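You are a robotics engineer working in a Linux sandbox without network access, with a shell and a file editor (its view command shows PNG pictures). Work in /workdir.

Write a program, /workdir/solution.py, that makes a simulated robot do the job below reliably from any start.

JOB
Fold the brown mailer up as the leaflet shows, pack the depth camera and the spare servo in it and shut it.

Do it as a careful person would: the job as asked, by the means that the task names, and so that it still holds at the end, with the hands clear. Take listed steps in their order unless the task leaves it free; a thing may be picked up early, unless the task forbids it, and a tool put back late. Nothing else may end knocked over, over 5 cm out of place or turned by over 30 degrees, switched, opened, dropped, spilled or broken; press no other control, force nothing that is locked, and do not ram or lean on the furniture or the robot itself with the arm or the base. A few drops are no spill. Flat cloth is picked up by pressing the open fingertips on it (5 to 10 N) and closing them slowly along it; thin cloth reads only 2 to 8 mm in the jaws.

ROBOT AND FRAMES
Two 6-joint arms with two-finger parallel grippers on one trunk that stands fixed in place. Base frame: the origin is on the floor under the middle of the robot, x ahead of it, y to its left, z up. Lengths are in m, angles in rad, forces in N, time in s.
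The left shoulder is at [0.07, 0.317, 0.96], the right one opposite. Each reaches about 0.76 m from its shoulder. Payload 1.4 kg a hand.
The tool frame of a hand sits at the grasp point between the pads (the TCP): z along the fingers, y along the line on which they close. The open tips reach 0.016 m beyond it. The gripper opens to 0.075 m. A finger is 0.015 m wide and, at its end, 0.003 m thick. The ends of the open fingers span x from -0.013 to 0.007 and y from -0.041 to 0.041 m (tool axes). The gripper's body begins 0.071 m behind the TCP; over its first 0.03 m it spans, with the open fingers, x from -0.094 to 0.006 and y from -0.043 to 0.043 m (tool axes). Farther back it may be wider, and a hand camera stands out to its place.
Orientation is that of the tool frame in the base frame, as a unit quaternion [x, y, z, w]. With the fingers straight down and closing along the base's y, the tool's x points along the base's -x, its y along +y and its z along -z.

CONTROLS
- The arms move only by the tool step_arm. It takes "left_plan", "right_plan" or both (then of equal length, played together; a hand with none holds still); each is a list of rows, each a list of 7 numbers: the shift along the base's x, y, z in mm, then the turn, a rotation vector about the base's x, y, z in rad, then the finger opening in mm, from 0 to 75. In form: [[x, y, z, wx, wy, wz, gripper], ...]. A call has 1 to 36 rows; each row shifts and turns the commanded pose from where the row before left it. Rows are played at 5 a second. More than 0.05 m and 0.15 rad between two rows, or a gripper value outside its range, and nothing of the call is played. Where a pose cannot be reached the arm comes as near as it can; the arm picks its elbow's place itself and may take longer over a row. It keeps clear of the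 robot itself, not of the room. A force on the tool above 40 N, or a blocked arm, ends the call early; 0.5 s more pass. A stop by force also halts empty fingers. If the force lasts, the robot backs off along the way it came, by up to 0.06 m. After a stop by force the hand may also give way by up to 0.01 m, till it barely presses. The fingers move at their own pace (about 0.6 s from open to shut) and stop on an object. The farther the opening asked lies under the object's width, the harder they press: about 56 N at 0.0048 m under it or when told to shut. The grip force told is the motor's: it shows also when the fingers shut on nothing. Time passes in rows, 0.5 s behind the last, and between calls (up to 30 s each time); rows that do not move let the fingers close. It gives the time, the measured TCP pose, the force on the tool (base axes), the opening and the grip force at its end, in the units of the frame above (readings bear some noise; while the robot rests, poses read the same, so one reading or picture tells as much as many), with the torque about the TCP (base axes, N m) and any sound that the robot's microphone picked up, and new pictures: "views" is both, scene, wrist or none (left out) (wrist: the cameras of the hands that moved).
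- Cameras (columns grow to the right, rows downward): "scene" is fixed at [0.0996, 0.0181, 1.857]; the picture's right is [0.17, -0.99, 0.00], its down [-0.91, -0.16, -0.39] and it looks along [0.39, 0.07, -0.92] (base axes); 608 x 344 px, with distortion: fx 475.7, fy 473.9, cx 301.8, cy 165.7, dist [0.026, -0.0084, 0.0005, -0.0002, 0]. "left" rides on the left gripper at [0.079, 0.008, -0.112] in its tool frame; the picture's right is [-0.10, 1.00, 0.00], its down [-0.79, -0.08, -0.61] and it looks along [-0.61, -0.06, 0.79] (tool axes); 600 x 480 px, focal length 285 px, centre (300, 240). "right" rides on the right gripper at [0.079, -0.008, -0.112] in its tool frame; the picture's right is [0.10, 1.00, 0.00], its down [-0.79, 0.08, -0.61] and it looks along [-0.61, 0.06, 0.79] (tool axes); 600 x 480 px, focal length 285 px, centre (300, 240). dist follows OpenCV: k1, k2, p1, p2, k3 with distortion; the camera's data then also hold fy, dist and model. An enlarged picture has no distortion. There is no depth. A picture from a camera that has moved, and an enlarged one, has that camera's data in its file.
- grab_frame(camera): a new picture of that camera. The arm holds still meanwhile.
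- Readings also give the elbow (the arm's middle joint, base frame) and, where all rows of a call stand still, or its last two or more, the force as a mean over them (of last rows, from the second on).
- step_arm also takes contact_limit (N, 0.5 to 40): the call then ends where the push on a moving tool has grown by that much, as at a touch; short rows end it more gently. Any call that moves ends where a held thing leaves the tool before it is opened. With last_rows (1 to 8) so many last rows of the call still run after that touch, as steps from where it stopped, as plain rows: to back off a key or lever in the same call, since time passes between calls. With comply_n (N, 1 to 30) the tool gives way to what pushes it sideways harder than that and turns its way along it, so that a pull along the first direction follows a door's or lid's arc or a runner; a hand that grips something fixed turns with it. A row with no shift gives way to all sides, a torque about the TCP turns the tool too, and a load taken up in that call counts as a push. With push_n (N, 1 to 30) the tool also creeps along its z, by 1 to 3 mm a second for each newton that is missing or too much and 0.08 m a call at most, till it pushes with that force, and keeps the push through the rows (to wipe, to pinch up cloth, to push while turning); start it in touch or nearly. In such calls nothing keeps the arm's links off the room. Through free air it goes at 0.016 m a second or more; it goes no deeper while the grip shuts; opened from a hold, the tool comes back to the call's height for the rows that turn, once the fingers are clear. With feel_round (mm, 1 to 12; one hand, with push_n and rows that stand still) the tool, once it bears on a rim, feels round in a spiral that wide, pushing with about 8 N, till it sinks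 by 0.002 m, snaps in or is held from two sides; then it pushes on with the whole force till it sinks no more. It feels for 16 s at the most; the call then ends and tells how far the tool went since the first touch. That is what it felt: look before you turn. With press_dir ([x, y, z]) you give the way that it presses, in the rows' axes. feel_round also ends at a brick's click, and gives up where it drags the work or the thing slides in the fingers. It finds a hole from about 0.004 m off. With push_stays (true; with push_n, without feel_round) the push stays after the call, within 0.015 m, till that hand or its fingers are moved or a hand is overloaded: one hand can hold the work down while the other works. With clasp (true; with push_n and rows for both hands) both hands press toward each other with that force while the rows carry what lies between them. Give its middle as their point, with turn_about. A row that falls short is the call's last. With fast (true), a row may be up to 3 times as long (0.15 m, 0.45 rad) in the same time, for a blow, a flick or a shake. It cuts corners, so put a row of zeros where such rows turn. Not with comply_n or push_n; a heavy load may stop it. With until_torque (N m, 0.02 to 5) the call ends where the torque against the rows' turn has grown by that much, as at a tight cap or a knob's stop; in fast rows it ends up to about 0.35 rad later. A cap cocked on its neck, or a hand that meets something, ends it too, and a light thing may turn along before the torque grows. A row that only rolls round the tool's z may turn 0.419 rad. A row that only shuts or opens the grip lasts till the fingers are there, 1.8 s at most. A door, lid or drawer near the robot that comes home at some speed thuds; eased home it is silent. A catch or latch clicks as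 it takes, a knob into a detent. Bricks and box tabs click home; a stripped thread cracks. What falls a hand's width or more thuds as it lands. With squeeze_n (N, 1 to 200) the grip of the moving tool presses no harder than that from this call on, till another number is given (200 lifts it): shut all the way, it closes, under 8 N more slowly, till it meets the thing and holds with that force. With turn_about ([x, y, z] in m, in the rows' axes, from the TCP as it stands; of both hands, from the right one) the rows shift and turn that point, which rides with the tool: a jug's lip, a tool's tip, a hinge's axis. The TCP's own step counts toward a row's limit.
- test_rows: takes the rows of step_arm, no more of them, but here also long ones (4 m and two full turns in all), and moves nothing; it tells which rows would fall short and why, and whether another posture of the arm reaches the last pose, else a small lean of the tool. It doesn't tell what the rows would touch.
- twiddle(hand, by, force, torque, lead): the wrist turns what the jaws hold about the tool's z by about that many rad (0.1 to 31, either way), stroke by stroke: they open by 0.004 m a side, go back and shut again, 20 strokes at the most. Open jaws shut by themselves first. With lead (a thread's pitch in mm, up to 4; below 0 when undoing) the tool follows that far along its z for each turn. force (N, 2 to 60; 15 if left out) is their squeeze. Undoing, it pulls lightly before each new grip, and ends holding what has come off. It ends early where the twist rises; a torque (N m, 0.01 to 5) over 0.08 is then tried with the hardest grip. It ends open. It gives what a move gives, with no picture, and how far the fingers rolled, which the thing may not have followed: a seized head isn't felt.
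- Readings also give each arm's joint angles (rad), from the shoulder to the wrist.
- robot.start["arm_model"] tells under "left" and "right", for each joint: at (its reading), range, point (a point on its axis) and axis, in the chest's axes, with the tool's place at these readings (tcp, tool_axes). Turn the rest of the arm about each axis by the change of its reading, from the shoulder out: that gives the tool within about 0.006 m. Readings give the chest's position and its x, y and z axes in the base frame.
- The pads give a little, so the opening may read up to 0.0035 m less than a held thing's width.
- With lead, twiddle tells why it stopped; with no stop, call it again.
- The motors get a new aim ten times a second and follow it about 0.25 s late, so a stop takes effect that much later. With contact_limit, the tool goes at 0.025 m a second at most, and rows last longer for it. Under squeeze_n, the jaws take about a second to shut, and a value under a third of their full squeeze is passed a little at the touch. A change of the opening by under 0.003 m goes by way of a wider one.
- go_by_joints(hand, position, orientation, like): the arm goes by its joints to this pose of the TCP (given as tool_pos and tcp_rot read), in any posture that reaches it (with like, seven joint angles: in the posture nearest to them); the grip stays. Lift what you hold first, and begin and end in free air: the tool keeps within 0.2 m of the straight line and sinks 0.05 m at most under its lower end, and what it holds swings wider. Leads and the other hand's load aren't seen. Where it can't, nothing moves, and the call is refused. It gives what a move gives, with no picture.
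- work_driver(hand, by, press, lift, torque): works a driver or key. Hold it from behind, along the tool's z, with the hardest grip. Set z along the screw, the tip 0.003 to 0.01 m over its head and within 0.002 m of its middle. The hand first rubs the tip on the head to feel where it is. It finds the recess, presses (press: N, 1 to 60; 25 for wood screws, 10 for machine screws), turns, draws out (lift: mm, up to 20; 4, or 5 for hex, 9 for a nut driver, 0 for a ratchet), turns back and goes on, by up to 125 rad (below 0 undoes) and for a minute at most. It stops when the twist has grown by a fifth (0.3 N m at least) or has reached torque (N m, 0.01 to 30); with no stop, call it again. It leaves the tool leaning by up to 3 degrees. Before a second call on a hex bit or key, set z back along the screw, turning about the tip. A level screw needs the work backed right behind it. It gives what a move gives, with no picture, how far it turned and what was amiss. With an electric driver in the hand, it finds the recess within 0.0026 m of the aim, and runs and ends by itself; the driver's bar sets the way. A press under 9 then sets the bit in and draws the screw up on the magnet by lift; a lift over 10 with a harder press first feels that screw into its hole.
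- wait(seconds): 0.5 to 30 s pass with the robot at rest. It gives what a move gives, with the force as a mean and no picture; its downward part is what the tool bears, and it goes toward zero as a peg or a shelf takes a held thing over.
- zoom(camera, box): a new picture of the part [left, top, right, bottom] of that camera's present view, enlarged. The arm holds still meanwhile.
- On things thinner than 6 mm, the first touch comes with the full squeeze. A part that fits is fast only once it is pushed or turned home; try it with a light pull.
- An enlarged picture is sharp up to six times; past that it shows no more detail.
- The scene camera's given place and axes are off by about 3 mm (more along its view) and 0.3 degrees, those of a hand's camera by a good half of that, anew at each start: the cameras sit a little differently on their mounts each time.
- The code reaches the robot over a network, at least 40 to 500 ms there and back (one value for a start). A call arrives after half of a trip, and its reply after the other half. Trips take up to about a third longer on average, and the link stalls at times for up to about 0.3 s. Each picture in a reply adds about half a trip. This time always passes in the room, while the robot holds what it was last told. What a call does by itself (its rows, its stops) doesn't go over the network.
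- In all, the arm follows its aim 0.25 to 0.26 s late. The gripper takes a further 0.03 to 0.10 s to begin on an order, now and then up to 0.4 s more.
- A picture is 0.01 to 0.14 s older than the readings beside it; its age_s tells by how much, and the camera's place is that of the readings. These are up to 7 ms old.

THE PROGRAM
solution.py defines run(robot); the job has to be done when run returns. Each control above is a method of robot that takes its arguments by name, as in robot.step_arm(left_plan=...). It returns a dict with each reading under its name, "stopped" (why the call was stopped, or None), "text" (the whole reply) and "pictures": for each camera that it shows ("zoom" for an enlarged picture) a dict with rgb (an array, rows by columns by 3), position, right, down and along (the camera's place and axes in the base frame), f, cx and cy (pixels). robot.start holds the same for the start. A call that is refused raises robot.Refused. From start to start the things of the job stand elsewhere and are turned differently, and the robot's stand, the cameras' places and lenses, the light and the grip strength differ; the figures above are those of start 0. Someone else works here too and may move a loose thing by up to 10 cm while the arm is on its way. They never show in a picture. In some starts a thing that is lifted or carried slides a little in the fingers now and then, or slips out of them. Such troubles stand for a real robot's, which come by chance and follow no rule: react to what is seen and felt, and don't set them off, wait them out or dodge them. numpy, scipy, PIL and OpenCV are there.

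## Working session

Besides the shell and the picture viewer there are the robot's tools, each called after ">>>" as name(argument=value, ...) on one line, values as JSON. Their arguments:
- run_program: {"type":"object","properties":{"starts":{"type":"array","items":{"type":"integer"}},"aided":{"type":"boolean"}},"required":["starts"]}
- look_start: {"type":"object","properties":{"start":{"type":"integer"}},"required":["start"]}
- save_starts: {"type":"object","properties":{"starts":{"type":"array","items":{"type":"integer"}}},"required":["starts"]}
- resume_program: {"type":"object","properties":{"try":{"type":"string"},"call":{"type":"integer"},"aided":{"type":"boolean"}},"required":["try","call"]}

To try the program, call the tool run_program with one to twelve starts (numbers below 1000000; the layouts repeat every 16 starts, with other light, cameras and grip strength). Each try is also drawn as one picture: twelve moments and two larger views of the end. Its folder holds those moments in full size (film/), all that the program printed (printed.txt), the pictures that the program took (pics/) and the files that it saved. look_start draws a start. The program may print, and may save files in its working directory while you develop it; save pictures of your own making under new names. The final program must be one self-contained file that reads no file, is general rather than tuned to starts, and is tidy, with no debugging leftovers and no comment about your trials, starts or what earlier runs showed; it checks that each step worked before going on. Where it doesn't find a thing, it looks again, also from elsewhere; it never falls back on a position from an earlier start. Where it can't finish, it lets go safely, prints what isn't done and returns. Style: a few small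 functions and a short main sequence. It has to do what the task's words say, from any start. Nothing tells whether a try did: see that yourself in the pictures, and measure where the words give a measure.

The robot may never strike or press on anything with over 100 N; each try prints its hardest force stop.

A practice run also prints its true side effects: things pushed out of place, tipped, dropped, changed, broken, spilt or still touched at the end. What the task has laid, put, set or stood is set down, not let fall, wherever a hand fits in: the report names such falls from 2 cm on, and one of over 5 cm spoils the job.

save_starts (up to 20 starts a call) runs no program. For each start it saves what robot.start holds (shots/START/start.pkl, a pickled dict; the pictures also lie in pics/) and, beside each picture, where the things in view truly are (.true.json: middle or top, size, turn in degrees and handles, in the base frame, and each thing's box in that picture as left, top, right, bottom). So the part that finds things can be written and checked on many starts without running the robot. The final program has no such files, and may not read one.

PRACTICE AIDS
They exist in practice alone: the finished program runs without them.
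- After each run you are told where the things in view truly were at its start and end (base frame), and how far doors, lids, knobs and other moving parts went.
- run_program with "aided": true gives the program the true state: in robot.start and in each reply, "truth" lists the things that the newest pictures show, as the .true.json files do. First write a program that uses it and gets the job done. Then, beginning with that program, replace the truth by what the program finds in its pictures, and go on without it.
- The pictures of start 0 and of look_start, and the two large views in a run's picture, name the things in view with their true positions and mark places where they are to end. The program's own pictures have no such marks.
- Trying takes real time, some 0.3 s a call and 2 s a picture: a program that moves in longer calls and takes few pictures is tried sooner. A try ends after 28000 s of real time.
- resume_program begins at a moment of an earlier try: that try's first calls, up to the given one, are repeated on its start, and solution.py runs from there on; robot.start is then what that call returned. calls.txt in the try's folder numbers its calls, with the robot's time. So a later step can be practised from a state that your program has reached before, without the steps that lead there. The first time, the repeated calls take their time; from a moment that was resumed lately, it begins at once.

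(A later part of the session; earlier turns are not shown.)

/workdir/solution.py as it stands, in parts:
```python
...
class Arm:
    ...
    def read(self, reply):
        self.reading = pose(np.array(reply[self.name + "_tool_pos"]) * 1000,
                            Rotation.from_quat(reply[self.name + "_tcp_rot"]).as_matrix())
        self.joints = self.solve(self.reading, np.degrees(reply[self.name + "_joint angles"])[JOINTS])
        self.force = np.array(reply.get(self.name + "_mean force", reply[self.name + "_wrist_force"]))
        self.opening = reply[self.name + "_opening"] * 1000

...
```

```bash
cd /workdir && sed -n 1060,1560p solution.py
```

```text
SURVEY = [((-40, -140, 180), 138, 0, 0), ((-50, -135, 70), 148, 30, 30), ((60, -190, 80), 90, 57, 40),
          ((0, -170, 190), 100, 45, 0), ((40, -130, 130), 20, 58, -60), ((-20, -135, 160), 50, 0, 90),
          ((-10, -90, 75), 50, 50, 90)]


def find_blank(rig):
    for ahead in (0, 80, -40):
        rig.move({arm: [(pose(ahead * X) @ aside(arm), 75)] for arm in rig.arms}, rest=3)
        views = [rig.look(arm) for arm in rig.arms]
        blank = seek(Mailer(pose((450, 50, TABLE))), views, 250, 180)
        if agreement(blank, views) > 0.5 * sum(view.covered(view.clear, blank.solids()) for view in views) > 5000:
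            return blank
    raise Failed("the mailer is nowhere to be seen")


def survey(rig, blank):
    """Look at the flat blank from many sides, and learn from it how far the arms' readings are off."""
    for _ in range(3):
        sightings, views = [], []
        for viewpoint in SURVEY:
            goals = {arm: beside(arm, blank, *viewpoint) for arm in rig.arms}
            arms = [arm for arm in goals if arm.reaches(goals[arm])]
            with suppress(Failed):
                rig.move({arm: [(goals[arm] if arm in arms else arm.aim, 75)] for arm in goals}, speed=40, rest=3)
            for arm in arms:
                view = rig.look(arm)
                if (weight := locate_camera(view, blank)) is not None:
                    sightings.append((arm, arm.joints, inv(blank.pose) @ view.pose, weight))
                    views.append(view)
        if min(sum(sighting[0] is arm for sighting in sightings) for arm in rig.arms) >= 3:
            place, misses = learn_errors(rig.arms, rig.surveys + [(blank.pose, sightings)])
            if np.percentile(misses, 80) < 5:
                for view in views:
                    view.pose = place @ inv(blank.pose) @ view.pose
                rig.surveys.append((place, sightings))
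                near, far = free_strip(views, Mailer(place))
                rig.free_strip = max(near, rig.free_strip[0]), far
                return observe(rig, Mailer(place))
        blank = find_blank(rig)
    raise Failed("the views of the mailer don't agree")


def drag(rig, blank, goal):
    """Press on the blank with both hands and slide it; with one, unturned, if the other doesn't reach it.

    Pressed down, the blank turns only while it slides, so a short way is lengthened by a detour.
    """
    middle = blank.middle() + CARD * Z + blank.pose[:3, 1] * min(blank.folds["front"], 14)
    shift = Mailer(goal).middle() - blank.middle()
    spin = np.clip(difference(goal, blank.pose)[5], -50, 50)
    spots = {arm: -arm.side * 92 * Y for arm in rig.arms}
    detour = Y * np.copysign(max(0, 55 - norm(shift) / 4), shift[1])

    def at(arm, part, height=0):
        way = middle + spots[arm] - arm.points[0]
        attitude = facing(heading(way) + 5 * arm.side, np.interp(norm(way[:2]), (490, 580), (13, 35)))
        centre = middle + shift * part + detour * (1 - abs(2 * part - 1))
        return tip_at(centre + rotation(Z * spin * (part - 0.5)) @ spots[arm] + Z * height, attitude)

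    def sliding(arm, part, friction=0.65):
        course = unit(at(arm, part)[:3, 3] - at(arm, part - 0.01)[:3, 3])
        outward = max(0, course @ unit((middle + spots[arm] - arm.points[0]) * (1, 1, 0)))
        return arm.pushing(at(arm, part), 7 * (friction * (course - 0.65 * outward * Z) - Z))

    if any(norm((middle + spots[arm] - arm.points[0])[:2]) > 490 for arm in spots):
        spots, spin = {rig.arm(-middle[1]): 40 * unit(shift)}, 0
    idle = {arm: [aside(arm)] for arm in rig.arms}
    rig.move(idle | {arm: [(at(arm, 0, 50), 0), at(arm, 0, 7)] for arm in spots}, rest=1)
    rig.move({arm: [sliding(arm, 0, 0)] for arm in spots}, speed=3, rest=1)
    rig.move({arm: [sliding(arm, part) for part in np.linspace(0.1, 1, 10)] for arm in spots}, speed=12)
    rig.move({arm: [at(arm, 1), at(arm, 1, 4), at(arm, 1, 60)] for arm in spots})
    return Mailer(pose(shift) @ turn(Z, spin, middle) @ blank.pose, blank.folds)


def shift_by_hand(rig, box, goal):
    """Grip the standing lid, or what its folded wings and flap leave free of it, and carry the mailer to the goal."""
    side = 1 if goal[0, 0] + box.pose[0, 0] < 0 else -1
    grasp = (top_grasp if box.folds["wing", side] > 30 else lid_grasp)(box, side)
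    if box.folds["flap"] > 45:
        side, grasp = -1, top_grasp(box, -1, "flap")
    take(rig, rig.arm(side), grasp, 50)
    carry(rig, rig.arm(side), box, grasp, goal)
    let_go(rig, rig.arm(side), goal @ inv(box.pose) @ grasp, 50, 70)
    return Mailer(goal, box.folds)


def bring(rig, box, goal):
    """Bring the mailer to the goal, unless it is near enough."""
    for _ in range(10):
        way, flat = difference(goal, box.pose), box.folds["back"] < 30
        if norm(way[:3]) < (14 if flat else 28) and abs(way[5]) < (6 if flat else 10):
            return box
        box = observe(rig, (drag if flat else shift_by_hand)(rig, box, goal))
    raise Failed("the mailer doesn't get to its place")


# ---------------------------------------------------------------- folding

KINKS = {"front": ((-22, -44), -Y, 67.8), "flap": ((0, 203), Y, 63)}


def kink(rig, box, near, panel):
    """Pinch a flat panel from behind its crease to its edge and roll the hand, so that the edge stays off the table."""
    spot, away, width = KINKS[panel]
    arm, attitude = rig.arm(near * away[1]), facing(180, 5)
    finger = -np.sign(attitude[:, 1] @ away)

    def at(height, roll, opening=width, force=0):
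        pivot, offset = np.array([*spot, CARD + height]), finger * opening / 2
        tool = box.place(turn(np.cross(away, Z), roll, pivot) @ tip_at(pivot, attitude, offset), near)
        return arm.pushing(tool, -force * Z, near * offset)

    rig.move({arm: [(at(60, -2, 74), 74), at(5, -2, 74)]}, rest=2)
    rig.move({arm: [at(-2, -3, 74)]}, speed=3, rest=2)
    rig.move({arm: [(at(-2, -3), width - 1)]}, rest=4, squeeze_n=12)
    rig.move({arm: [at(-1, -3.5 + min(box.folds[panel] / 3, 2), force=16)]}, speed=3, rest=1)
    rolling = [at(-1, roll, force=17) for roll in (-1, 1, 4, 8, 12, 16, 20, 25, 30, 35)]
    rig.move({arm: [(arm.aim, 45)] * 4 + rolling}, rest=2)
    rig.move({arm: [at(-1, 35, force=10), (at(-1, 35, force=5), 75)]}, rest=3)
    rig.move({arm: [at(0, 35, 70), at(10, 35, 70), at(70, 10, 75)]}, speed=15, squeeze_n=200)


def fold_back(rig, box, near, angle):
    holder, pusher = rig.arm(-near), rig.arm(near)
    hold, *way_out = [box.place(tip_at((0, y, z), facing(90, 47, -90)), near)
                      for y, z in ((-14, 4), (-24, 9), (-125, 40), (-185, 45))]
    above, before, under = [box.place(tip_at((0, y, z), facing(270, 57, 90)), near)
                            for y, z in ((285, 50), (278, 5.5), (252, 5.5))]

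    def by_flap(fold, bend, gap=0):
        folds = {"back": fold, "lid": bend, "flap": box.folds["flap"] + bend / 2}
        return box.place(touching(folds, "flap", (0, 253), facing(270, 57, 90), gap), near)

    def at(fold, gap=-2):
        tilt, way = np.interp(fold, (45, 90, 130), (78, 55, 35)), np.interp(fold, (45, 90), (122, 110))
        return on_panel(box, "back", fold, (0, way), facing(270, tilt, 90), gap, near)

    rig.move({pusher: [(above, 0), before]})
    hold_down(rig, holder, hold, 15)
    rig.move({pusher: [under]}, speed=5)
    rig.move({pusher: [by_flap(fold, min(fold * 0.8, 10)) for fold in range(5, 96, 5)]}, speed=15, rest=20)
    rig.move({pusher: [by_flap(fold, 0, max(0, 15 - fold / 4)) for fold in range(100, 30, -10)]}, speed=25)
    rig.move({pusher: [drawn_back(at(43, 8), 60), at(43, 8)]})
    rig.move({pusher: [at(fold) for fold in np.linspace(50, 132, 9)]}, speed=12, rest=10)
    rig.move({holder: [hold, *way_out]}, speed=20)
    rig.move({pusher: [pusher.pushing(at(angle), -6 * Z)]}, speed=4)
    insist(rig, pusher, at(angle))
    easing = [at(fold, 0) for fold in np.arange(angle - 5, 75, -10)]
    rig.move({pusher: [*easing, at(72, 8), drawn_back(at(72, 8), 70)]}, speed=20)


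def fold_front(rig, box, near, angle):
    holder, pusher, outward = rig.arm(near), rig.arm(-near), np.clip(368 - box.pose[0, 3], 0, 25)
    *way_in, hold = [box.place(tip_at(place - outward * X, rotation(6 * X) @ facing(180, 13, 3)), near)
                     for place in ((130, 130, 190), (150, 50, 190), (110, -25, 140), (35, 20, 4))]
    above, before, under = [box.place(tip_at((-22 - outward, y, z), facing(90, 57, -90)), near)
                            for y, z in ((-135, 50), (-122, 5.5), (-101, 5.5))]

    def at(fold, gap=-2):
        return on_panel(box, "front", fold, (-22 - outward, -102), facing(90, 57, -90), gap, near)

    rig.move({pusher: [(above, 0), before], holder: [(tool, 0) for tool in way_in]})
    hold_down(rig, holder, hold, 16)
    rig.move({pusher: [under]}, speed=5)
    for folds, force in zip(np.array_split(np.linspace(20, angle, 13), 3), (16, 14, 11)):
        rig.move({pusher: [at(fold) for fold in folds], holder: [holder.pushing(hold, -force * Z)]}, speed=10)
    insist(rig, pusher, at(angle))
    easing = [at(fold, 0) for fold in np.arange(angle - 5, 75, -10)]
    rig.move({pusher: [*easing, at(72, 8), drawn_back(at(72, 8), 90)]}, speed=20)
    rig.move({holder: [hold, drawn_back(hold, 10), drawn_back(hold, 95), *way_in[::-1]]})


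EAR_ATTITUDES = {"front ear": {0: (121, 31, -69), 160: (204, 45, -20)},
                 "back ear": {0: (200, 58, 52), 55: (137, 58, 60), 110: (118, 59, 47), 170: (127, 48, -15)}}


def fold_ear(rig, box, ear, side, angle):
    arm, start = rig.arm(side), box.folds[ear, side]

    def at(fold, gap=0):
        return on_panel(box, (ear, side), fold, (115, -91) if ear == "front ear" else (116, 76),
                        keyed(fold, EAR_ATTITUDES[ear]), gap, side)

    rig.move({arm: [(drawn_back(at(start, 18), 60), 0)]}, rest=1)
    rig.move({arm: [at(start, 16)]}, speed=20, rest=1)
    for folds in np.array_split(np.linspace(start, angle, 15), 3):
        rig.move({arm: [at(fold) for fold in folds]}, speed=8, spin=2)
    insist(rig, arm, at(angle))
    easing = [at(fold) for fold in np.arange(angle - 10, 90, -15)]
    rig.move({arm: [*easing, at(85, 10), raised(at(85, 25), 70)]}, speed=20, spin=4)


def fold_ears(rig, box, side, goal):
    holder = rig.arm(-side)
    take(rig, holder, front_grasp(box, -side))
    box = box.folded({"front": 84})
    grasp = front_grasp(box, -side)
    rig.move({holder: [grasp, holder.pushing(grasp, -8 * Z)]}, speed=4, spin=2)
    for ear, angle in (("back ear", 172), ("front ear", 163)):
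        if box.folds[ear, side] < 85:
            fold_ear(rig, box.folded({"back": 85}), ear, side, angle)
    box = box.folded({"front": 89})
    rig.move({holder: [holder.pushing(front_grasp(box, -side), -8 * Z)]}, speed=4, spin=2)
    box = carry(rig, holder, box, front_grasp(box, -side), goal)
    let_go(rig, holder, front_grasp(box, -side))
    return box


def on_side(box, side, folds, spot, tilt, opening=None):
    """Pose and opening with the inner finger on the inner wall; unless told, the other backs the outer wall."""
    frames = Mailer(np.eye(4), zip((("outer", 1), ("top", 1), ("inner", 1)), folds)).frames()
    place = apply(frames["inner", 1], (spot, -5, -1))
    if opening is None:
        opening = (85.5 - place[0]) / cos(tilt)
    attitude = rotation(Y * tilt) @ facing(90, min(36, folds[0] * 0.7))
    return box.place(tip_at(place, attitude, opening / 2), side), opening


def raise_side(rig, box, side):
    holder, arm, grasp = rig.arm(-side), rig.arm(side), lid_grasp(box, -side)

    def at(fold, spot=195):
        return on_side(box, side, (fold, min(9, fold), min(8, fold)), spot, 57, 0)[0]

    rig.move({arm: [(raised(at(0, 232), 60), 0), raised(at(0, 232), 20)]})
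    take(rig, holder, grasp, 50, 70)
    rig.move({holder: [raised(turn(box.pose[:3, 1], -10 * side, box.pose[:3, 3]) @ grasp, 25)],
              arm: [raised(at(0, 232), 14)]}, speed=10, spin=3, rest=1)
    rig.move({arm: [raised(at(0, 192), 14)]}, speed=10)
    rig.move({arm: [at(12)], holder: [raised(grasp, -1)]}, speed=6, spin=2)
    rig.move({arm: [at(fold) for fold in range(20, 91, 10)]}, speed=12, spin=2, rest=20)
    easing = [at(fold) for fold in range(80, 29, -10)]
    rig.move({arm: [*easing, at(30, 235), raised(at(30, 235), 50)]}, speed=20, spin=4)
    let_go(rig, holder, grasp, 50, 70)


def seat_tab(rig, arm, tool):
    """Squeeze the rolled wall shut and stroke it down with a light grip till its tab clicks."""
    for squeeze in (14, 18, 22):
        rig.move({arm: [(arm.aim, 20), tool]}, speed=3, rest=3, squeeze_n=200)
        rig.move({arm: [(tool, 0)]}, rest=20)
        rig.move({arm: [tool]}, rest=4, squeeze_n=squeeze)
        rig.move({arm: [arm.pushing(tool, -(squeeze + 4) * Z)]}, speed=2, rest=10)
        if "click" in rig.heard:
            break
    rig.move({arm: [(arm.pose, 0), (arm.pose, 30)]}, speed=4, rest=4)
    rig.move({arm: [drawn_back(tool, 70)]}, speed=20, squeeze_n=200)


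def press_home(rig, box, side):
    """Press the rolled wall's top level, so that its tab sits deep in the floor."""
    arm, tool = rig.arm(side), box.place(tip_at((76, -14, 67), facing(90, 34, -90)), side)
    rig.move({arm: [(drawn_back(tool, 20), 0)]}, rest=2)
    insist(rig, arm, drawn_back(tool, 20), [1])
    tool = drawn_back(arm.aim, -20)
    rig.move({arm: [tool, arm.pushing(tool, 19 * unit(tool[:3, 2] - Z))]}, speed=4, rest=10)
    rig.move({arm: [tool, drawn_back(tool, 40)]}, speed=10)


def roll_side(rig, box, side):
    holder, arm = rig.arm(-side), rig.arm(side)
    slack, upright, eased = [raised(lid_grasp(box.folded({"back": fold, "lid": 0}), -side), -1)
                             for fold in (87 if box.folds["outer", -side] > 80 else 82, 92, 90)]

    def at(*key):
        return on_side(box, side, *key)

    rig.heard = ""
    rig.move({arm: [at((40, 0, 0), 270, 57, 0), at((25, 0, 0), 245, 57, 0), at((25, 0, 0), 205, 57, 0)]})
    take(rig, holder, lid_grasp(box, -side), 50, 70)
    rig.move({holder: [slack]}, speed=6, spin=2)
    rig.move({arm: [at((fold, 8, 7), 195, 57, 0) for fold in range(40, 91, 10)]}, speed=12, spin=2)
    rig.move({arm: [at((90, 28, 12), 185, 45, 0), at((90, 43, 12), 180, 35, 55), at((90, 63, 12), 178, 35, 55)]},
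             speed=8, spin=2)
    rig.move({holder: [upright]}, speed=6, spin=2)
    rig.move({arm: [at((90, 88, 12), 178, 33, 48), at((90, 105, 15), 178, 25)]}, speed=5, spin=2, rest=20)
    rig.move({arm: [at((90, 98, 40), 190, 10), at((90, 95, 55), 194, 0)], holder: [upright, eased]}, speed=6, spin=3)
    rig.move({arm: [at((90, 90, 70), 198, 0)]}, speed=3, rest=3)
    seat_tab(rig, arm, at((90, 90, 90), 193, 0)[0])
    press_home(rig, box, side)
    let_go(rig, holder, eased, 50, 70)


# ---------------------------------------------------------------- shutting

WING_ATTITUDES = {0: (213, 52, 35), 80: (160, 52, 40), 156: (125, 60, 25)}
PRESSING_ATTITUDES = {1: facing(164, 58, -87), -1: facing(115, 67, 60)}
FLAP_ATTITUDES = {60: (80, 30, 0), 185: (88, 58, -25)}


def fold_wing(rig, box, side, angle, goal):
    holder, arm = rig.arm(-side), rig.arm(side)
    take(rig, holder, top_grasp(box, -side), 50, 80)
    box = carry(rig, holder, box, top_grasp(box, -side), goal)

    def at(fold, gap=0):
        return on_panel(box, ("wing", side), fold, (114, 172), keyed(fold, WING_ATTITUDES), gap, side)

    start = box.folds["wing", side]
    if start > 75:
        angle += 1.5 * (92 - start)
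    rig.move({arm: [(drawn_back(at(start, 18), 60), 0)]}, rest=1)
    rig.move({arm: [at(start, 16)]}, speed=20, rest=1)
    for folds in np.array_split(np.linspace(start, angle, 15), 3):
        rig.move({arm: [at(fold) for fold in folds]}, speed=8, spin=2)
    insist(rig, arm, at(angle), along=(at(angle, 1) - at(angle))[:3, 3])
    easing = [at(fold) for fold in np.arange(angle - 10, 80, -15)]
    rig.move({arm: [*easing, at(75, 10), drawn_back(at(75, 25), 60)]}, speed=20, spin=4)
    let_go(rig, holder, top_grasp(box, -side), 50, 68)
    return box


def fold_flap(rig, box, angle, goal):
    holder, arm, start = rig.right, rig.left, box.folds["flap"]

    def at(fold, lean=0):
        return top_grasp(box.folded({"flap": fold, "lid": box.folds["lid"] - lean}), -1, "flap")

    grasp = front_grasp(box, 1, 32)
    take(rig, holder, grasp)
    rig.move({holder: [holder.pushing(grasp, -8 * Z)]}, speed=4)
    take(rig, arm, at(start), 45, 60)
    rig.move({arm: [at(start + (angle - start) * part, 30 * part) for part in np.linspace(0, 1, 12)]},
             speed=8, spin=3, rest=25)
    rig.move({arm: [at(angle - (angle - 60) * part, 30 - 35 * part) for part in np.linspace(0, 1, 6)]}, speed=8, spin=3)
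    let_go(rig, arm, at(60, -5), 25, 60)
    box = box.folded({"front": 88})
    box = carry(rig, holder, box, front_grasp(box, 1, 32), goal)
    let_go(rig, holder, front_grasp(box, 1, 32), retreat=190)
    return box


def press_wings(rig, box):
    """Press the wings inward from both sides at once, so that neither lands on a side wall."""
    def at(arm, fold, gap=0):
        return on_panel(box, ("wing", arm.side), fold, (114, 172), PRESSING_ATTITUDES[arm.side], gap, arm.side)

    outside = {arm: drawn_back(at(arm, 80, 16), 60) for arm in rig.arms}
    rig.move({arm: [(outside[arm], 0)] for arm in rig.arms}, rest=1)
    rig.move({arm: [at(arm, 80, 12)] for arm in rig.arms}, speed=20, rest=1)
    rig.move({arm: [at(arm, fold) for fold in range(80, 131, 10)] for arm in rig.arms}, speed=5, rest=10)
    rig.move({arm: [at(arm, 100), at(arm, 80, 12), outside[arm]] for arm in rig.arms}, speed=10)


def on_lid(box, fold, gap=0):
    """The open hand with one fingertip on the lid and, once that is half shut, the other behind the back wall."""
    def tip(angle):
        return apply(Mailer(np.eye(4), {"back": 91, "lid": angle}).frames()["lid"], (0, 173, -4 - gap))

    line = unit(tip(max(fold, 40)) - (0, 55, 54))
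    fingers = cos(35) * np.cross(X, line) - sin(35) * X
    attitude = axes(fingers, X)
    return box.pose @ tip_at(tip(fold), attitude, 36.5 * np.sign(attitude[:, 1] @ line))


def on_flap(box, lid, fold, gap=0):
    return on_panel(box.folded({"back": 91, "lid": lid}), "flap", fold, (0, np.interp(lid, (30, 72), (252, 243))),
                    keyed(lid + fold, FLAP_ATTITUDES), gap)


def tuck_in(rig, box, lid):
    """Lower the lid, while the other hand keeps the flap bent, till the flap is behind the front wall."""
    presser, guide, flap = rig.right, rig.left, box.folds["flap"]
    rig.move({guide: [(drawn_back(on_flap(box, lid, flap, 18), 50), 0), on_flap(box, lid, flap, 14)]}, rest=1)
    stages = [(lid, flap), (max(lid, 20), 100), (max(lid, 40), 117), (52, 119), (62, 119), (72, 113)]
    for start, end in pairwise(stages):
        lag = pose(np.clip(guide.aim[:3, 3] - guide.pose[:3, 3], -8, 8))
        way = np.linspace(start, end, 6)
        rig.move({guide: [lag @ on_flap(box, *folds) for folds in way],
                  presser: [on_lid(box, folds[0]) for folds in way]}, speed=5, spin=2, rest=1)
    rig.move({presser: [on_lid(box, 78)]}, speed=4, spin=2, rest=1)
    last = on_flap(box, *stages[-1])
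    rig.move({guide: [drawn_back(last, 20), raised(drawn_back(last, 35), 50)]}, speed=8)


def shut_lid(rig, box):
    if box.folds["lid"] < 35:
        press_wings(rig, box)
        box = observe(rig, box, ["lid", "flap"])
    presser, lid = rig.right, box.folds["lid"] + 1.7 * (box.folds["back"] - 91)
    rig.move({presser: [(drawn_back(on_lid(box, lid, 16), 45), 70), on_lid(box, lid, 14)]}, rest=1)
    if lid < 72:
        tuck_in(rig, box, lid)
    rig.move({presser: [on_lid(box, fold) for fold in (82, 86, 91)]}, speed=4, spin=2)
    insist(rig, presser, on_lid(box, 91, -3), (1, 1, 30))
    rig.move({presser: [on_lid(box, 90), drawn_back(on_lid(box, 90), 80)]}, speed=8)


# ---------------------------------------------------------------- the job

# folds tells, for each panel that a step moves, the least angle that will do (None if hidden) and the usual one.
Step = namedtuple("Step", "title station action arguments folds")


def station(rig, x, y, yaw, beyond, before=78):
    """A pose for the mailer about x ahead, with that much free table beyond and before it."""
    near, far = rig.free_strip
    return pose((max(min(x, far - beyond), near + before), y, TABLE)) @ turn(Z, yaw)


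def flat_station(rig, near):
    """Where the blank lies with its lid toward the hand of the near side."""
    return station(rig, 385, 80 * near, -90 - 90 * near, 222)


def tray_steps(rig, near):
    flat, square = flat_station(rig, near), station(rig, 385, 0, -90, 185)
    askew = {side: station(rig, 420, 0, -90 - 26 * side, 148) for side in SIDES}

    def ears(wall, usual):
        return {(wall + " ear", side): (-90, usual) for side in SIDES}

    yield Step("lift the front wall", flat, kink, (near, "front"), {"front": (10, 16)})
    yield Step("lift the tuck flap", flat, kink, (near, "flap"), {"flap": (10, 16)})
    yield Step("fold the back wall", flat, fold_back, (near, 144), {"back": (72, 85), **ears("back", -11)})
    yield Step("fold the front wall", flat, fold_front, (near, 160), {"front": (82, 88), **ears("front", -20)})
    for side, after in ((near, askew[-near]), (-near, square)):
        yield Step("fold the ears", askew[side], fold_ears, (side, after),
                   {"back": (55, 70), ("back ear", side): (85, 95), ("front ear", side): (85, 95)})
    for side in SIDES:
        yield Step("raise the side walls", square, raise_side, (side,), {"back": (55, 79), ("outer", side): (35, 48)})
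    for side in SIDES:
        yield Step("roll the side walls in", station(rig, 410, 0, -90, 160), roll_side, (side,),
                   {"back": (70, 88), ("outer", side): (84, 90), ("top", side): (None, 90), ("inner", side): (None, 90),
                    ("back ear", side): (None, 90), ("front ear", side): (None, 90)})


def lid_steps(rig):
    for side in (-1, 1):
        askew = station(rig, 372, 40 * side, -90 - 18 * side, 200, 35)
        yield Step("fold the lid's wings", None, fold_wing, (side, 159, askew), {("wing", side): (89, 92)})
    creasing, shutting = station(rig, 380, 28, -110, 190, 45), station(rig, 390, 10, -145, 180, 100)
    yield Step("fold the tuck flap", creasing, fold_flap, (110, shutting), {"flap": (48, 62)})
    yield Step("shut the lid", None, shut_lid, (), {"lid": (86, 89), "flap": (80, 92), "back": (80, 91)})


def persist(rig, attempt, tries=5):
    """Repeat an attempt till it tells of success."""
    trouble = "it doesn't stay as it should"
    for _ in range(tries):
        try:
            if attempt():
                return
        except Failed as failure:
            trouble = failure
            back_off(rig)
    raise Failed(trouble)


class Job:
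    """Does the steps, and knows which one it is at."""

    def __init__(self, rig):
        self.rig, self.near, self.title = rig, 1, "find the mailer"

    def lay_out(self):
        rig = self.rig
        self.near = 1 if survey(rig, find_blank(rig)).pose[0, 0] < 0 else -1
        self.title = "make room for folding"
        for item in ITEMS:
            persist(rig, lambda: put_aside(rig, rig.box, item), 6)
        observe(rig, rig.box)
        self.do(Step("lay the mailer out", flat_station(rig, self.near), survey, (), {}))

    def do(self, step):
        def attempt():
            nonlocal seen
            box, seen = rig.box if seen else observe(rig, rig.box, wanted), False
            if step.station is not None:
                box = bring(rig, box, step.station)
            box = step.action(rig, box, *step.arguments) or box
            box, seen = observe(rig, box.folded({name: usual for name, (_, usual) in step.folds.items()}), wanted), True
            return all(box.folds[name] >= least for name, least in wanted.items())

        rig, self.title, seen = self.rig, step.title, True
        wanted = {name: least for name, (least, _) in step.folds.items() if least is not None}
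        persist(rig, attempt)

    def pack(self, item):
        rig, self.title = self.rig, f"pack the {item.name}"
        goal = station(rig, *item.site, 150, 100)
        persist(rig, lambda: pack(rig, bring(rig, observe(rig, rig.box), goal), item), 7)


def run(robot):
    job = Job(Rig(robot))
    try:
        job.lay_out()
        for step in tray_steps(job.rig, job.near):
            job.do(step)
        for item in ITEMS:
            job.pack(item)
        for step in lid_steps(job.rig):
            job.do(step)
        print("The mailer is folded, packed and shut.")
    except (Failed, robot.Refused) as trouble:
        print(f"Not done: could not {job.title} ({trouble}); the later steps are left undone.")
        back_off(job.rig)
```

```bash
cd /workdir && python3 -c "import ast;ast.parse(open('solution.py').read())" && grep -n -i "truth\|open(\|pickle\|debug" solution.py
```

```text
(no output)
```

>>> run_program(starts=[122,123,124,125,126,127,128,129,130,131,132,133])

```text
start 122: the program ran to its end; ended at 1142 s after 489 calls; force stops 0; side effects: none; picture: runs/072_start122/film.png
truly, at the start (base frame, m): brown mailer middle [0.469, -0.038, 0.741], turned 53.0 degrees; depth camera middle [0.36, -0.398, 0.749], turned 92.0 degrees; brown mailer inside top [0.466, -0.036, 0.743], turned 53.0 degrees; spare servo middle [0.38, 0.384, 0.75], turned 139.0 degrees; brown mailer left inner wall middle [0.36, -0.182, 0.741], turned to -0.0 degrees (shut 90.0, open 0.0); brown mailer left wall top middle [0.38, -0.156, 0.741], turned to -0.0 degrees (shut 90.0, open 0.0); brown mailer left outer wall middle [0.4, -0.129, 0.741], turned to -0.0 degrees (shut 90.0, open 0.0); brown mailer left back ear middle [0.343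, -0.071, 0.741], turned to 0.0 degrees (shut 90.0, open 0.0); brown mailer left front ear middle [0.471, -0.168, 0.741], turned to -0.0 degrees (shut 90.0, open 0.0); brown mailer left lid wing middle [0.283, -0.015, 0.741], turned to 0.0 degrees (shut 90.0, open 0.0); brown mailer back wall middle [0.403, 0.012, 0.741], turned to -0.0 degrees (shut 90.0, open 0.0); brown mailer front wall middle [0.534, -0.087, 0.741], turned to 0.0 degrees (shut 90.0, open 0.0); brown mailer lid middle [0.339, 0.06, 0.741], turned to -0.0 degrees (shut 90.0, open 0.0); brown mailer tuck flap middle [0.278, 0.106, 0.741], turned to -0.0 degrees (shut 90.0, open 0.0); brown mailer right back ear middle [0.467, 0.092, 0.741], turned to 0.0 degrees (shut 90.0, open 0.0); brown mailer right outer wall middle [0.538, 0.053, 0.741], turned to -0.0 degrees (shut 90.0, open 0.0)
truly, at the end (base frame, m): brown mailer right wall top middle [0.335, -0.043, 0.802], turned to 91.6 degrees (shut 90.0, open 0.0); brown mailer left wall top middle [0.467, 0.049, 0.802], turned to 91.5 degrees (shut 90.0, open 0.0); brown mailer left front ear middle [0.449, 0.075, 0.772], turned to 89.4 degrees (shut 90.0, open 0.0); brown mailer front wall middle [0.37, 0.048, 0.772], turned to 85.6 degrees (shut 90.0, open 0.0); brown mailer tuck flap middle [0.373, 0.044, 0.771], turned to 88.1 degrees (shut 90.0, open 0.0); brown mailer right lid wing middle [0.344, -0.038, 0.778], turned to 93.0 degrees (shut 90.0, open 0.0); brown mailer back wall middle [0.43, -0.038, 0.772], turned to 91.3 degrees (shut 90.0, open 0.0); brown mailer left lid wing middle [0.459, 0.043, 0.778], turned to 94.6 degrees (shut 90.0, open 0.0); brown mailer right outer wall middle [0.332, -0.044, 0.772], turned to 89.5 degrees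 (shut 90.0, open 0.0); brown mailer left outer wall middle [0.469, 0.051, 0.772], turned to 89.5 degrees (shut 90.0, open 0.0); brown mailer right inner wall middle [0.338, -0.04, 0.773], turned to 87.7 degrees (shut 90.0, open 0.0); brown mailer left inner wall middle [0.463, 0.047, 0.773], turned to 87.8 degrees (shut 90.0, open 0.0); brown mailer lid middle [0.401, 0.003, 0.8], turned to 91.4 degrees (shut 90.0, open 0.0); leaflet middle [0.749, -0.02, 0.873], turned -90.0 degrees
truly, parts that move: brown mailer left inner wall turns from 90 (shut) to 0 (open) degrees: -0 at the start, -0 to 110.5 on the way, 87.8 at the end; brown mailer left wall top turns from 90 (shut) to 0 (open) degrees: -0 at the start, -0.1 to 95.5 on the way, 91.5 at the end; brown mailer left outer wall turns from 90 (shut) to 0 (open) degrees: -0 at the start, -0 to 91 on the way, 89.5 at the end; brown mailer left back ear turns from 90 (shut) to 0 (open) degrees: 0 at the start, -11 to 159.1 on the way, 89.5 at the end; brown mailer left front ear turns from 90 (shut) to 0 (open) degrees: -0 at the start, -21.8 to 166.4 on the way, 89.4 at the end; brown mailer left lid wing turns from 90 (shut) to 0 (open) degrees: 0 at the start, -0.5 to 161.9 on the way, 94.6 at the end; brown mailer back wall turns from 90 (shut) to 0 (open) degrees: -0 at the start, -0.1 to 141.4 on the way, 91.3 at the end; brown mailer front wall turns from 90 (shut) to 0 (open) degrees: 0 at the start, 0 to 144.4 on the way, 85.6 at the end
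The mailer is folded, packed and shut.

start 123: the program ran to its end; ended at 1152 s after 511 calls; force stops 0; side effects: none; picture: runs/072_start123/film.png
truly, at the start (base frame, m): brown mailer middle [0.416, -0.017, 0.741], turned -96.0 degrees; depth camera middle [0.358, -0.314, 0.749], turned -64.0 degrees; brown mailer inside top [0.42, -0.017, 0.743], turned -96.0 degrees; spare servo middle [0.383, 0.296, 0.75], turned 124.0 degrees; brown mailer right inner wall middle [0.397, -0.196, 0.741], turned to -0.0 degrees (shut 90.0, open 0.0); brown mailer right wall top middle [0.4, -0.164, 0.741], turned to -0.0 degrees (shut 90.0, open 0.0); brown mailer left front ear middle [0.347, 0.094, 0.741], turned to -0.0 degrees (shut 90.0, open 0.0); brown mailer right outer wall middle [0.404, -0.13, 0.741], turned to -0.0 degrees (shut 90.0, open 0.0); brown mailer left inner wall middle [0.436, 0.163, 0.741], turned to -0.0 degrees (shut 90.0, open 0.0); brown mailer left wall top middle [0.432, 0.13, 0.741], turned to -0.0 degrees (shut 90.0, open 0.0); brown mailer right front ear middle [0.325, -0.11, 0.741], turned to -0.0 degrees (shut 90.0, open 0.0); brown mailer left outer wall middle [0.429, 0.097, 0.741], turned to -0.0 degrees (shut 90.0, open 0.0); brown mailer right back ear middle [0.485, -0.127, 0.741], turned to 0.0 degrees (shut 90.0, open 0.0); brown mailer left back ear middle [0.508, 0.076, 0.741], turned to 0.0 degrees (shut 90.0, open 0.0); brown mailer front wall middle [0.335, -0.008, 0.741], turned to 0.0 degrees (shut 90.0, open 0.0); brown mailer back wall middle [0.498, -0.026, 0.741], turned to -0.0 degrees (shut 90.0, open 0.0)
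truly, at the end (base frame, m): brown mailer right wall top middle [0.351, -0.038, 0.802], turned to 91.1 degrees (shut 90.0, open 0.0); brown mailer left wall top middle [0.481, 0.055, 0.802], turned to 91.2 degrees (shut 90.0, open 0.0); brown mailer left front ear middle [0.463, 0.081, 0.772], turned to 89.4 degrees (shut 90.0, open 0.0); brown mailer front wall middle [0.385, 0.052, 0.772], turned to 85.2 degrees (shut 90.0, open 0.0); brown mailer right lid wing middle [0.359, -0.034, 0.778], turned to 92.6 degrees (shut 90.0, open 0.0); brown mailer tuck flap middle [0.388, 0.048, 0.771], turned to 88.1 degrees (shut 90.0, open 0.0); brown mailer back wall middle [0.446, -0.033, 0.772], turned to 91.3 degrees (shut 90.0, open 0.0); brown mailer right outer wall middle [0.348, -0.04, 0.772], turned to 89.5 degrees (shut 90.0, open 0.0); brown mailer right inner wall middle [0.354, -0.036, 0.773], turned to 88.3 degrees (shut 90.0, open 0.0); brown mailer left lid wing middle [0.476, 0.05, 0.778], turned to 89.0 degrees (shut 90.0, open 0.0); brown mailer left outer wall middle [0.484, 0.057, 0.772], turned to 89.5 degrees (shut 90.0, open 0.0); brown mailer left inner wall middle [0.478, 0.053, 0.773], turned to 88.1 degrees (shut 90.0, open 0.0); brown mailer lid middle [0.416, 0.008, 0.8], turned to 91.3 degrees (shut 90.0, open 0.0)
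truly, parts that move: brown mailer right inner wall turns from 90 (shut) to 0 (open) degrees: -0 at the start, -0.1 to 111 on the way, 88.3 at the end; brown mailer right wall top turns from 90 (shut) to 0 (open) degrees: -0 at the start, -0.1 to 97.8 on the way, 91.1 at the end; brown mailer left front ear turns from 90 (shut) to 0 (open) degrees: -0 at the start, -27.9 to 164.7 on the way, 89.4 at the end; brown mailer right outer wall turns from 90 (shut) to 0 (open) degrees: -0 at the start, -0 to 91.3 on the way, 89.5 at the end; brown mailer left inner wall turns from 90 (shut) to 0 (open) degrees: -0 at the start, -0 to 111 on the way, 88.1 at the end; brown mailer left wall top turns from 90 (shut) to 0 (open) degrees: -0 at the start, -0.1 to 97.7 on the way, 91.2 at the end; brown mailer right front ear turns from 90 (shut) to 0 (open) degrees: -0 at the start, -27.9 to 168.4 on the way, 89.4 at the end; brown mailer left outer wall turns from 90 (shut) to 0 (open) degrees: -0 at the start, -0 to 90.4 on the way, 89.5 at the end
The mailer is folded, packed and shut.

start 124: the program ran to its end; ended at 1232 s after 498 calls; force stops 0; side effects: none; picture: runs/072_start124/film.png
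truly, at the start (base frame, m): brown mailer middle [0.265, -0.025, 0.741], turned -59.0 degrees; depth camera middle [0.25, -0.295, 0.749], turned 146.0 degrees; brown mailer inside top [0.268, -0.023, 0.743], turned -59.0 degrees; spare servo middle [0.403, 0.331, 0.75], turned -124.0 degrees; brown mailer left back ear middle [0.281, 0.104, 0.741], turned to 0.0 degrees (shut 90.0, open 0.0); brown mailer left lid wing middle [0.356, 0.139, 0.741], turned to 0.0 degrees (shut 90.0, open 0.0); brown mailer back wall middle [0.335, 0.017, 0.741], turned to -0.0 degrees (shut 90.0, open 0.0); brown mailer lid middle [0.404, 0.058, 0.741], turned to -0.0 degrees (shut 90.0, open 0.0); brown mailer left outer wall middle [0.206, 0.073, 0.741], turned to -0.0 degrees (shut 90.0, open 0.0); brown mailer left wall top middle [0.189, 0.102, 0.741], turned to -0.0 degrees (shut 90.0, open 0.0); brown mailer right outer wall middle [0.323, -0.123, 0.741], turned to -0.0 degrees (shut 90.0, open 0.0); brown mailer right wall top middle [0.341, -0.152, 0.741], turned to -0.0 degrees (shut 90.0, open 0.0); brown mailer right front ear middle [0.248, -0.154, 0.741], turned to -0.0 degrees (shut 90.0, open 0.0); brown mailer left inner wall middle [0.172, 0.13, 0.741], turned to -0.0 degrees (shut 90.0, open 0.0); brown mailer right inner wall middle [0.357, -0.18, 0.741], turned to -0.0 degrees (shut 90.0, open 0.0); brown mailer tuck flap middle [0.47, 0.098, 0.741], turned to -0.0 degrees (shut 90.0, open 0.0)
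truly, at the end (base frame, m): brown mailer left wall top middle [0.466, 0.062, 0.802], turned to 91.9 degrees (shut 90.0, open 0.0); brown mailer left front ear middle [0.447, 0.087, 0.772], turned to 89.4 degrees (shut 90.0, open 0.0); brown mailer right wall top middle [0.339, -0.036, 0.802], turned to 91.9 degrees (shut 90.0, open 0.0); brown mailer front wall middle [0.369, 0.056, 0.772], turned to 85.0 degrees (shut 90.0, open 0.0); brown mailer tuck flap middle [0.372, 0.052, 0.773], turned to 89.3 degrees (shut 90.0, open 0.0); brown mailer left lid wing middle [0.46, 0.056, 0.779], turned to 89.0 degrees (shut 90.0, open 0.0); brown mailer right lid wing middle [0.347, -0.031, 0.779], turned to 93.2 degrees (shut 90.0, open 0.0); brown mailer left outer wall middle [0.469, 0.064, 0.772], turned to 89.5 degrees (shut 90.0, open 0.0); brown mailer left inner wall middle [0.463, 0.059, 0.773], turned to 87.4 degrees (shut 90.0, open 0.0); brown mailer right outer wall middle [0.336, -0.038, 0.772], turned to 89.5 degrees (shut 90.0, open 0.0); brown mailer lid middle [0.402, 0.013, 0.801], turned to 90.1 degrees (shut 90.0, open 0.0); brown mailer back wall middle [0.433, -0.028, 0.772], turned to 91.3 degrees (shut 90.0, open 0.0); brown mailer right inner wall middle [0.342, -0.034, 0.773], turned to 87.5 degrees (shut 90.0, open 0.0); leaflet middle [0.721, 0.075, 0.873], turned -94.0 degrees; duct tape middle [0.715, -0.4, 0.764], turned -90.0 degrees; notebook middle [0.715, 0.4, 0.746], turned -85.0 degrees
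truly, parts that move: brown mailer left back ear turns from 90 (shut) to 0 (open) degrees: 0 at the start, -14.4 to 160.5 on the way, 89.5 at the end; brown mailer left lid wing turns from 90 (shut) to 0 (open) degrees: 0 at the start, -0.5 to 150.5 on the way, 89 at the end; brown mailer back wall turns from 90 (shut) to 0 (open) degrees: -0 at the start, -0.1 to 143.1 on the way, 91.3 at the end; brown mailer lid turns from 90 (shut) to 0 (open) degrees: -0 at the start, -17.2 to 90.1 on the way, 90.1 at the end; brown mailer left outer wall turns from 90 (shut) to 0 (open) degrees: -0 at the start, -0 to 90.9 on the way, 89.5 at the end; brown mailer left wall top turns from 90 (shut) to 0 (open) degrees: -0 at the start, -0.1 to 98 on the way, 91.9 at the end; brown mailer right outer wall turns from 90 (shut) to 0 (open) degrees: -0 at the start, -0 to 91.4 on the way, 89.5 at the end; brown mailer right wall top turns from 90 (shut) to 0 (open) degrees: -0 at the start, -0 to 98.3 on the way, 91.9 at the end
The mailer is folded, packed and shut.

start 125: the program ran to its end; ended at 1319 s after 532 calls; force stops 0; side effects: none; picture: runs/072_start125/film.png
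truly, at the start (base frame, m): brown mailer middle [0.406, 0.044, 0.741], turned -89.0 degrees; depth camera middle [0.596, -0.143, 0.749], turned 156.0 degrees; brown mailer inside top [0.41, 0.044, 0.743], turned -89.0 degrees; spare servo middle [0.51, 0.295, 0.75], turned 0.0 degrees; brown mailer right front ear middle [0.327, -0.06, 0.741], turned to -0.0 degrees (shut 90.0, open 0.0); brown mailer right wall top middle [0.408, -0.104, 0.741], turned to -0.0 degrees (shut 90.0, open 0.0); brown mailer right inner wall middle [0.409, -0.137, 0.741], turned to -0.0 degrees (shut 90.0, open 0.0); brown mailer right outer wall middle [0.408, -0.07, 0.741], turned to -0.0 degrees (shut 90.0, open 0.0); brown mailer left inner wall middle [0.402, 0.225, 0.741], turned to -0.0 degrees (shut 90.0, open 0.0); brown mailer left front ear middle [0.323, 0.145, 0.741], turned to -0.0 degrees (shut 90.0, open 0.0); brown mailer left wall top middle [0.403, 0.192, 0.741], turned to -0.0 degrees (shut 90.0, open 0.0); brown mailer front wall middle [0.324, 0.042, 0.741], turned to 0.0 degrees (shut 90.0, open 0.0); brown mailer left outer wall middle [0.404, 0.158, 0.741], turned to -0.0 degrees (shut 90.0, open 0.0); brown mailer right back ear middle [0.488, -0.057, 0.741], turned to 0.0 degrees (shut 90.0, open 0.0); brown mailer left back ear middle [0.484, 0.148, 0.741], turned to 0.0 degrees (shut 90.0, open 0.0); brown mailer back wall middle [0.488, 0.045, 0.741], turned to -0.0 degrees (shut 90.0, open 0.0)
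truly, at the end (base frame, m): brown mailer left wall top middle [0.462, 0.058, 0.802], turned to 91.9 degrees (shut 90.0, open 0.0); brown mailer right wall top middle [0.332, -0.037, 0.802], turned to 91.8 degrees (shut 90.0, open 0.0); brown mailer left front ear middle [0.444, 0.083, 0.772], turned to 89.4 degrees (shut 90.0, open 0.0); brown mailer front wall middle [0.366, 0.054, 0.772], turned to 86.7 degrees (shut 90.0, open 0.0); brown mailer tuck flap middle [0.368, 0.05, 0.771], turned to 88.1 degrees (shut 90.0, open 0.0); brown mailer right lid wing middle [0.341, -0.031, 0.778], turned to 95.7 degrees (shut 90.0, open 0.0); brown mailer left lid wing middle [0.456, 0.052, 0.778], turned to 91.2 degrees (shut 90.0, open 0.0); brown mailer back wall middle [0.427, -0.03, 0.772], turned to 91.3 degrees (shut 90.0, open 0.0); brown mailer left outer wall middle [0.464, 0.06, 0.772], turned to 89.5 degrees (shut 90.0, open 0.0); brown mailer right outer wall middle [0.329, -0.038, 0.772], turned to 89.5 degrees (shut 90.0, open 0.0); brown mailer left inner wall middle [0.459, 0.056, 0.773], turned to 87.5 degrees (shut 90.0, open 0.0); brown mailer right inner wall middle [0.335, -0.034, 0.773], turned to 87.5 degrees (shut 90.0, open 0.0); brown mailer lid middle [0.397, 0.01, 0.8], turned to 91.4 degrees (shut 90.0, open 0.0)
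truly, parts that move: brown mailer right front ear turns from 90 (shut) to 0 (open) degrees: -0 at the start, -27.9 to 168.4 on the way, 89.4 at the end; brown mailer right wall top turns from 90 (shut) to 0 (open) degrees: -0 at the start, -0 to 97.7 on the way, 91.8 at the end; brown mailer right inner wall turns from 90 (shut) to 0 (open) degrees: -0 at the start, -0 to 110.6 on the way, 87.5 at the end; brown mailer right outer wall turns from 90 (shut) to 0 (open) degrees: -0 at the start, -0 to 91.2 on the way, 89.5 at the end; brown mailer left inner wall turns from 90 (shut) to 0 (open) degrees: -0 at the start, -0.1 to 111.2 on the way, 87.5 at the end; brown mailer left front ear turns from 90 (shut) to 0 (open) degrees: -0 at the start, -27.9 to 170.1 on the way, 89.4 at the end; brown mailer left wall top turns from 90 (shut) to 0 (open) degrees: -0 at the start, -0.2 to 97.9 on the way, 91.9 at the end; brown mailer front wall turns from 90 (shut) to 0 (open) degrees: 0 at the start, 0 to 146.8 on the way, 86.7 at the end
The mailer is folded, packed and shut.

start 126: the program ran to its end; ended at 1127 s after 499 calls; force stops 0; side effects: none; picture: runs/072_start126/film.png
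truly, at the start (base frame, m): brown mailer middle [0.487, -0.075, 0.741], turned -61.0 degrees; depth camera middle [0.5, -0.307, 0.749], turned -165.0 degrees; brown mailer inside top [0.491, -0.073, 0.743], turned -61.0 degrees; spare servo middle [0.533, 0.204, 0.75], turned -19.0 degrees; brown mailer left inner wall middle [0.4, 0.084, 0.741], turned to -0.0 degrees (shut 90.0, open 0.0); brown mailer left wall top middle [0.416, 0.055, 0.741], turned to -0.0 degrees (shut 90.0, open 0.0); brown mailer left front ear middle [0.367, -0.024, 0.741], turned to -0.0 degrees (shut 90.0, open 0.0); brown mailer left outer wall middle [0.432, 0.025, 0.741], turned to -0.0 degrees (shut 90.0, open 0.0); brown mailer left back ear middle [0.509, 0.054, 0.741], turned to 0.0 degrees (shut 90.0, open 0.0); brown mailer front wall middle [0.416, -0.114, 0.741], turned to 0.0 degrees (shut 90.0, open 0.0); brown mailer back wall middle [0.559, -0.035, 0.741], turned to -0.0 degrees (shut 90.0, open 0.0); brown mailer left lid wing middle [0.584, 0.086, 0.741], turned to 0.0 degrees (shut 90.0, open 0.0); brown mailer right front ear middle [0.466, -0.203, 0.741], turned to -0.0 degrees (shut 90.0, open 0.0); brown mailer lid middle [0.63, 0.004, 0.741], turned to -0.0 degrees (shut 90.0, open 0.0); brown mailer right outer wall middle [0.542, -0.175, 0.741], turned to -0.0 degrees (shut 90.0, open 0.0); brown mailer right back ear middle [0.607, -0.126, 0.741], turned to 0.0 degrees (shut 90.0, open 0.0)
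truly, at the end (base frame, m): brown mailer right wall top middle [0.344, -0.029, 0.802], turned to 91.4 degrees (shut 90.0, open 0.0); brown mailer left wall top middle [0.473, 0.066, 0.802], turned to 91.5 degrees (shut 90.0, open 0.0); brown mailer left front ear middle [0.454, 0.091, 0.772], turned to 89.4 degrees (shut 90.0, open 0.0); brown mailer front wall middle [0.377, 0.062, 0.772], turned to 86.5 degrees (shut 90.0, open 0.0); brown mailer tuck flap middle [0.379, 0.058, 0.771], turned to 88.1 degrees (shut 90.0, open 0.0); brown mailer right lid wing middle [0.352, -0.025, 0.778], turned to 90.8 degrees (shut 90.0, open 0.0); brown mailer left lid wing middle [0.465, 0.059, 0.778], turned to 96.0 degrees (shut 90.0, open 0.0); brown mailer right outer wall middle [0.341, -0.031, 0.772], turned to 89.5 degrees (shut 90.0, open 0.0); brown mailer back wall middle [0.439, -0.022, 0.772], turned to 91.3 degrees (shut 90.0, open 0.0); brown mailer right inner wall middle [0.347, -0.027, 0.773], turned to 87.9 degrees (shut 90.0, open 0.0); brown mailer left outer wall middle [0.476, 0.068, 0.772], turned to 89.5 degrees (shut 90.0, open 0.0); brown mailer lid middle [0.409, 0.018, 0.8], turned to 91.4 degrees (shut 90.0, open 0.0); brown mailer left inner wall middle [0.47, 0.064, 0.773], turned to 87.8 degrees (shut 90.0, open 0.0)
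truly, parts that move: brown mailer left inner wall turns from 90 (shut) to 0 (open) degrees: -0 at the start, -0 to 110 on the way, 87.8 at the end; brown mailer left wall top turns from 90 (shut) to 0 (open) degrees: -0 at the start, -0 to 97.8 on the way, 91.5 at the end; brown mailer left front ear turns from 90 (shut) to 0 (open) degrees: -0 at the start, -27.9 to 167.4 on the way, 89.4 at the end; brown mailer left outer wall turns from 90 (shut) to 0 (open) degrees: -0 at the start, -1 to 90.8 on the way, 89.5 at the end; brown mailer left back ear turns from 90 (shut) to 0 (open) degrees: 0 at the start, -12.5 to 160.7 on the way, 89.5 at the end; brown mailer front wall turns from 90 (shut) to 0 (open) degrees: 0 at the start, 0 to 146.9 on the way, 86.5 at the end; brown mailer back wall turns from 90 (shut) to 0 (open) degrees: -0 at the start, -0.1 to 142.2 on the way, 91.3 at the end; brown mailer left lid wing turns from 90 (shut) to 0 (open) degrees: 0 at the start, 0 to 164.5 on the way, 96 at the end
The mailer is folded, packed and shut.

start 127: the program ran to its end; ended at 1118 s after 485 calls; force stops 0; side effects: none; picture: runs/072_start127/film.png
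truly, at the start (base frame, m): brown mailer middle [0.535, 0.149, 0.741], turned 121.0 degrees; depth camera middle [0.485, -0.153, 0.749], turned -179.0 degrees; brown mailer inside top [0.531, 0.147, 0.743], turned 121.0 degrees; spare servo middle [0.435, 0.474, 0.75], turned -7.0 degrees; brown mailer right inner wall middle [0.443, 0.304, 0.741], turned to -0.0 degrees (shut 90.0, open 0.0); brown mailer right wall top middle [0.459, 0.276, 0.741], turned to -0.0 degrees (shut 90.0, open 0.0)
truly, at the end (base frame, m): brown mailer right wall top middle [0.323, -0.032, 0.802], turned to 91.7 degrees (shut 90.0, open 0.0); brown mailer left wall top middle [0.454, 0.061, 0.802], turned to 91.7 degrees (shut 90.0, open 0.0); brown mailer left front ear middle [0.436, 0.086, 0.771], turned to 89.4 degrees (shut 90.0, open 0.0); brown mailer front wall middle [0.358, 0.058, 0.772], turned to 87.8 degrees (shut 90.0, open 0.0); brown mailer tuck flap middle [0.36, 0.055, 0.772], turned to 88.7 degrees (shut 90.0, open 0.0); brown mailer right lid wing middle [0.332, -0.026, 0.778], turned to 95.6 degrees (shut 90.0, open 0.0); brown mailer back wall middle [0.418, -0.027, 0.772], turned to 91.3 degrees (shut 90.0, open 0.0); brown mailer right outer wall middle [0.32, -0.034, 0.772], turned to 89.5 degrees (shut 90.0, open 0.0); brown mailer right inner wall middle [0.326, -0.029, 0.773], turned to 87.6 degrees (shut 90.0, open 0.0); brown mailer left lid wing middle [0.447, 0.055, 0.778], turned to 91.6 degrees (shut 90.0, open 0.0); brown mailer left outer wall middle [0.456, 0.063, 0.772], turned to 89.5 degrees (shut 90.0, open 0.0); brown mailer left inner wall middle [0.451, 0.059, 0.773], turned to 87.6 degrees (shut 90.0, open 0.0); brown mailer lid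 middle [0.388, 0.015, 0.801], turned to 90.8 degrees (shut 90.0, open 0.0)
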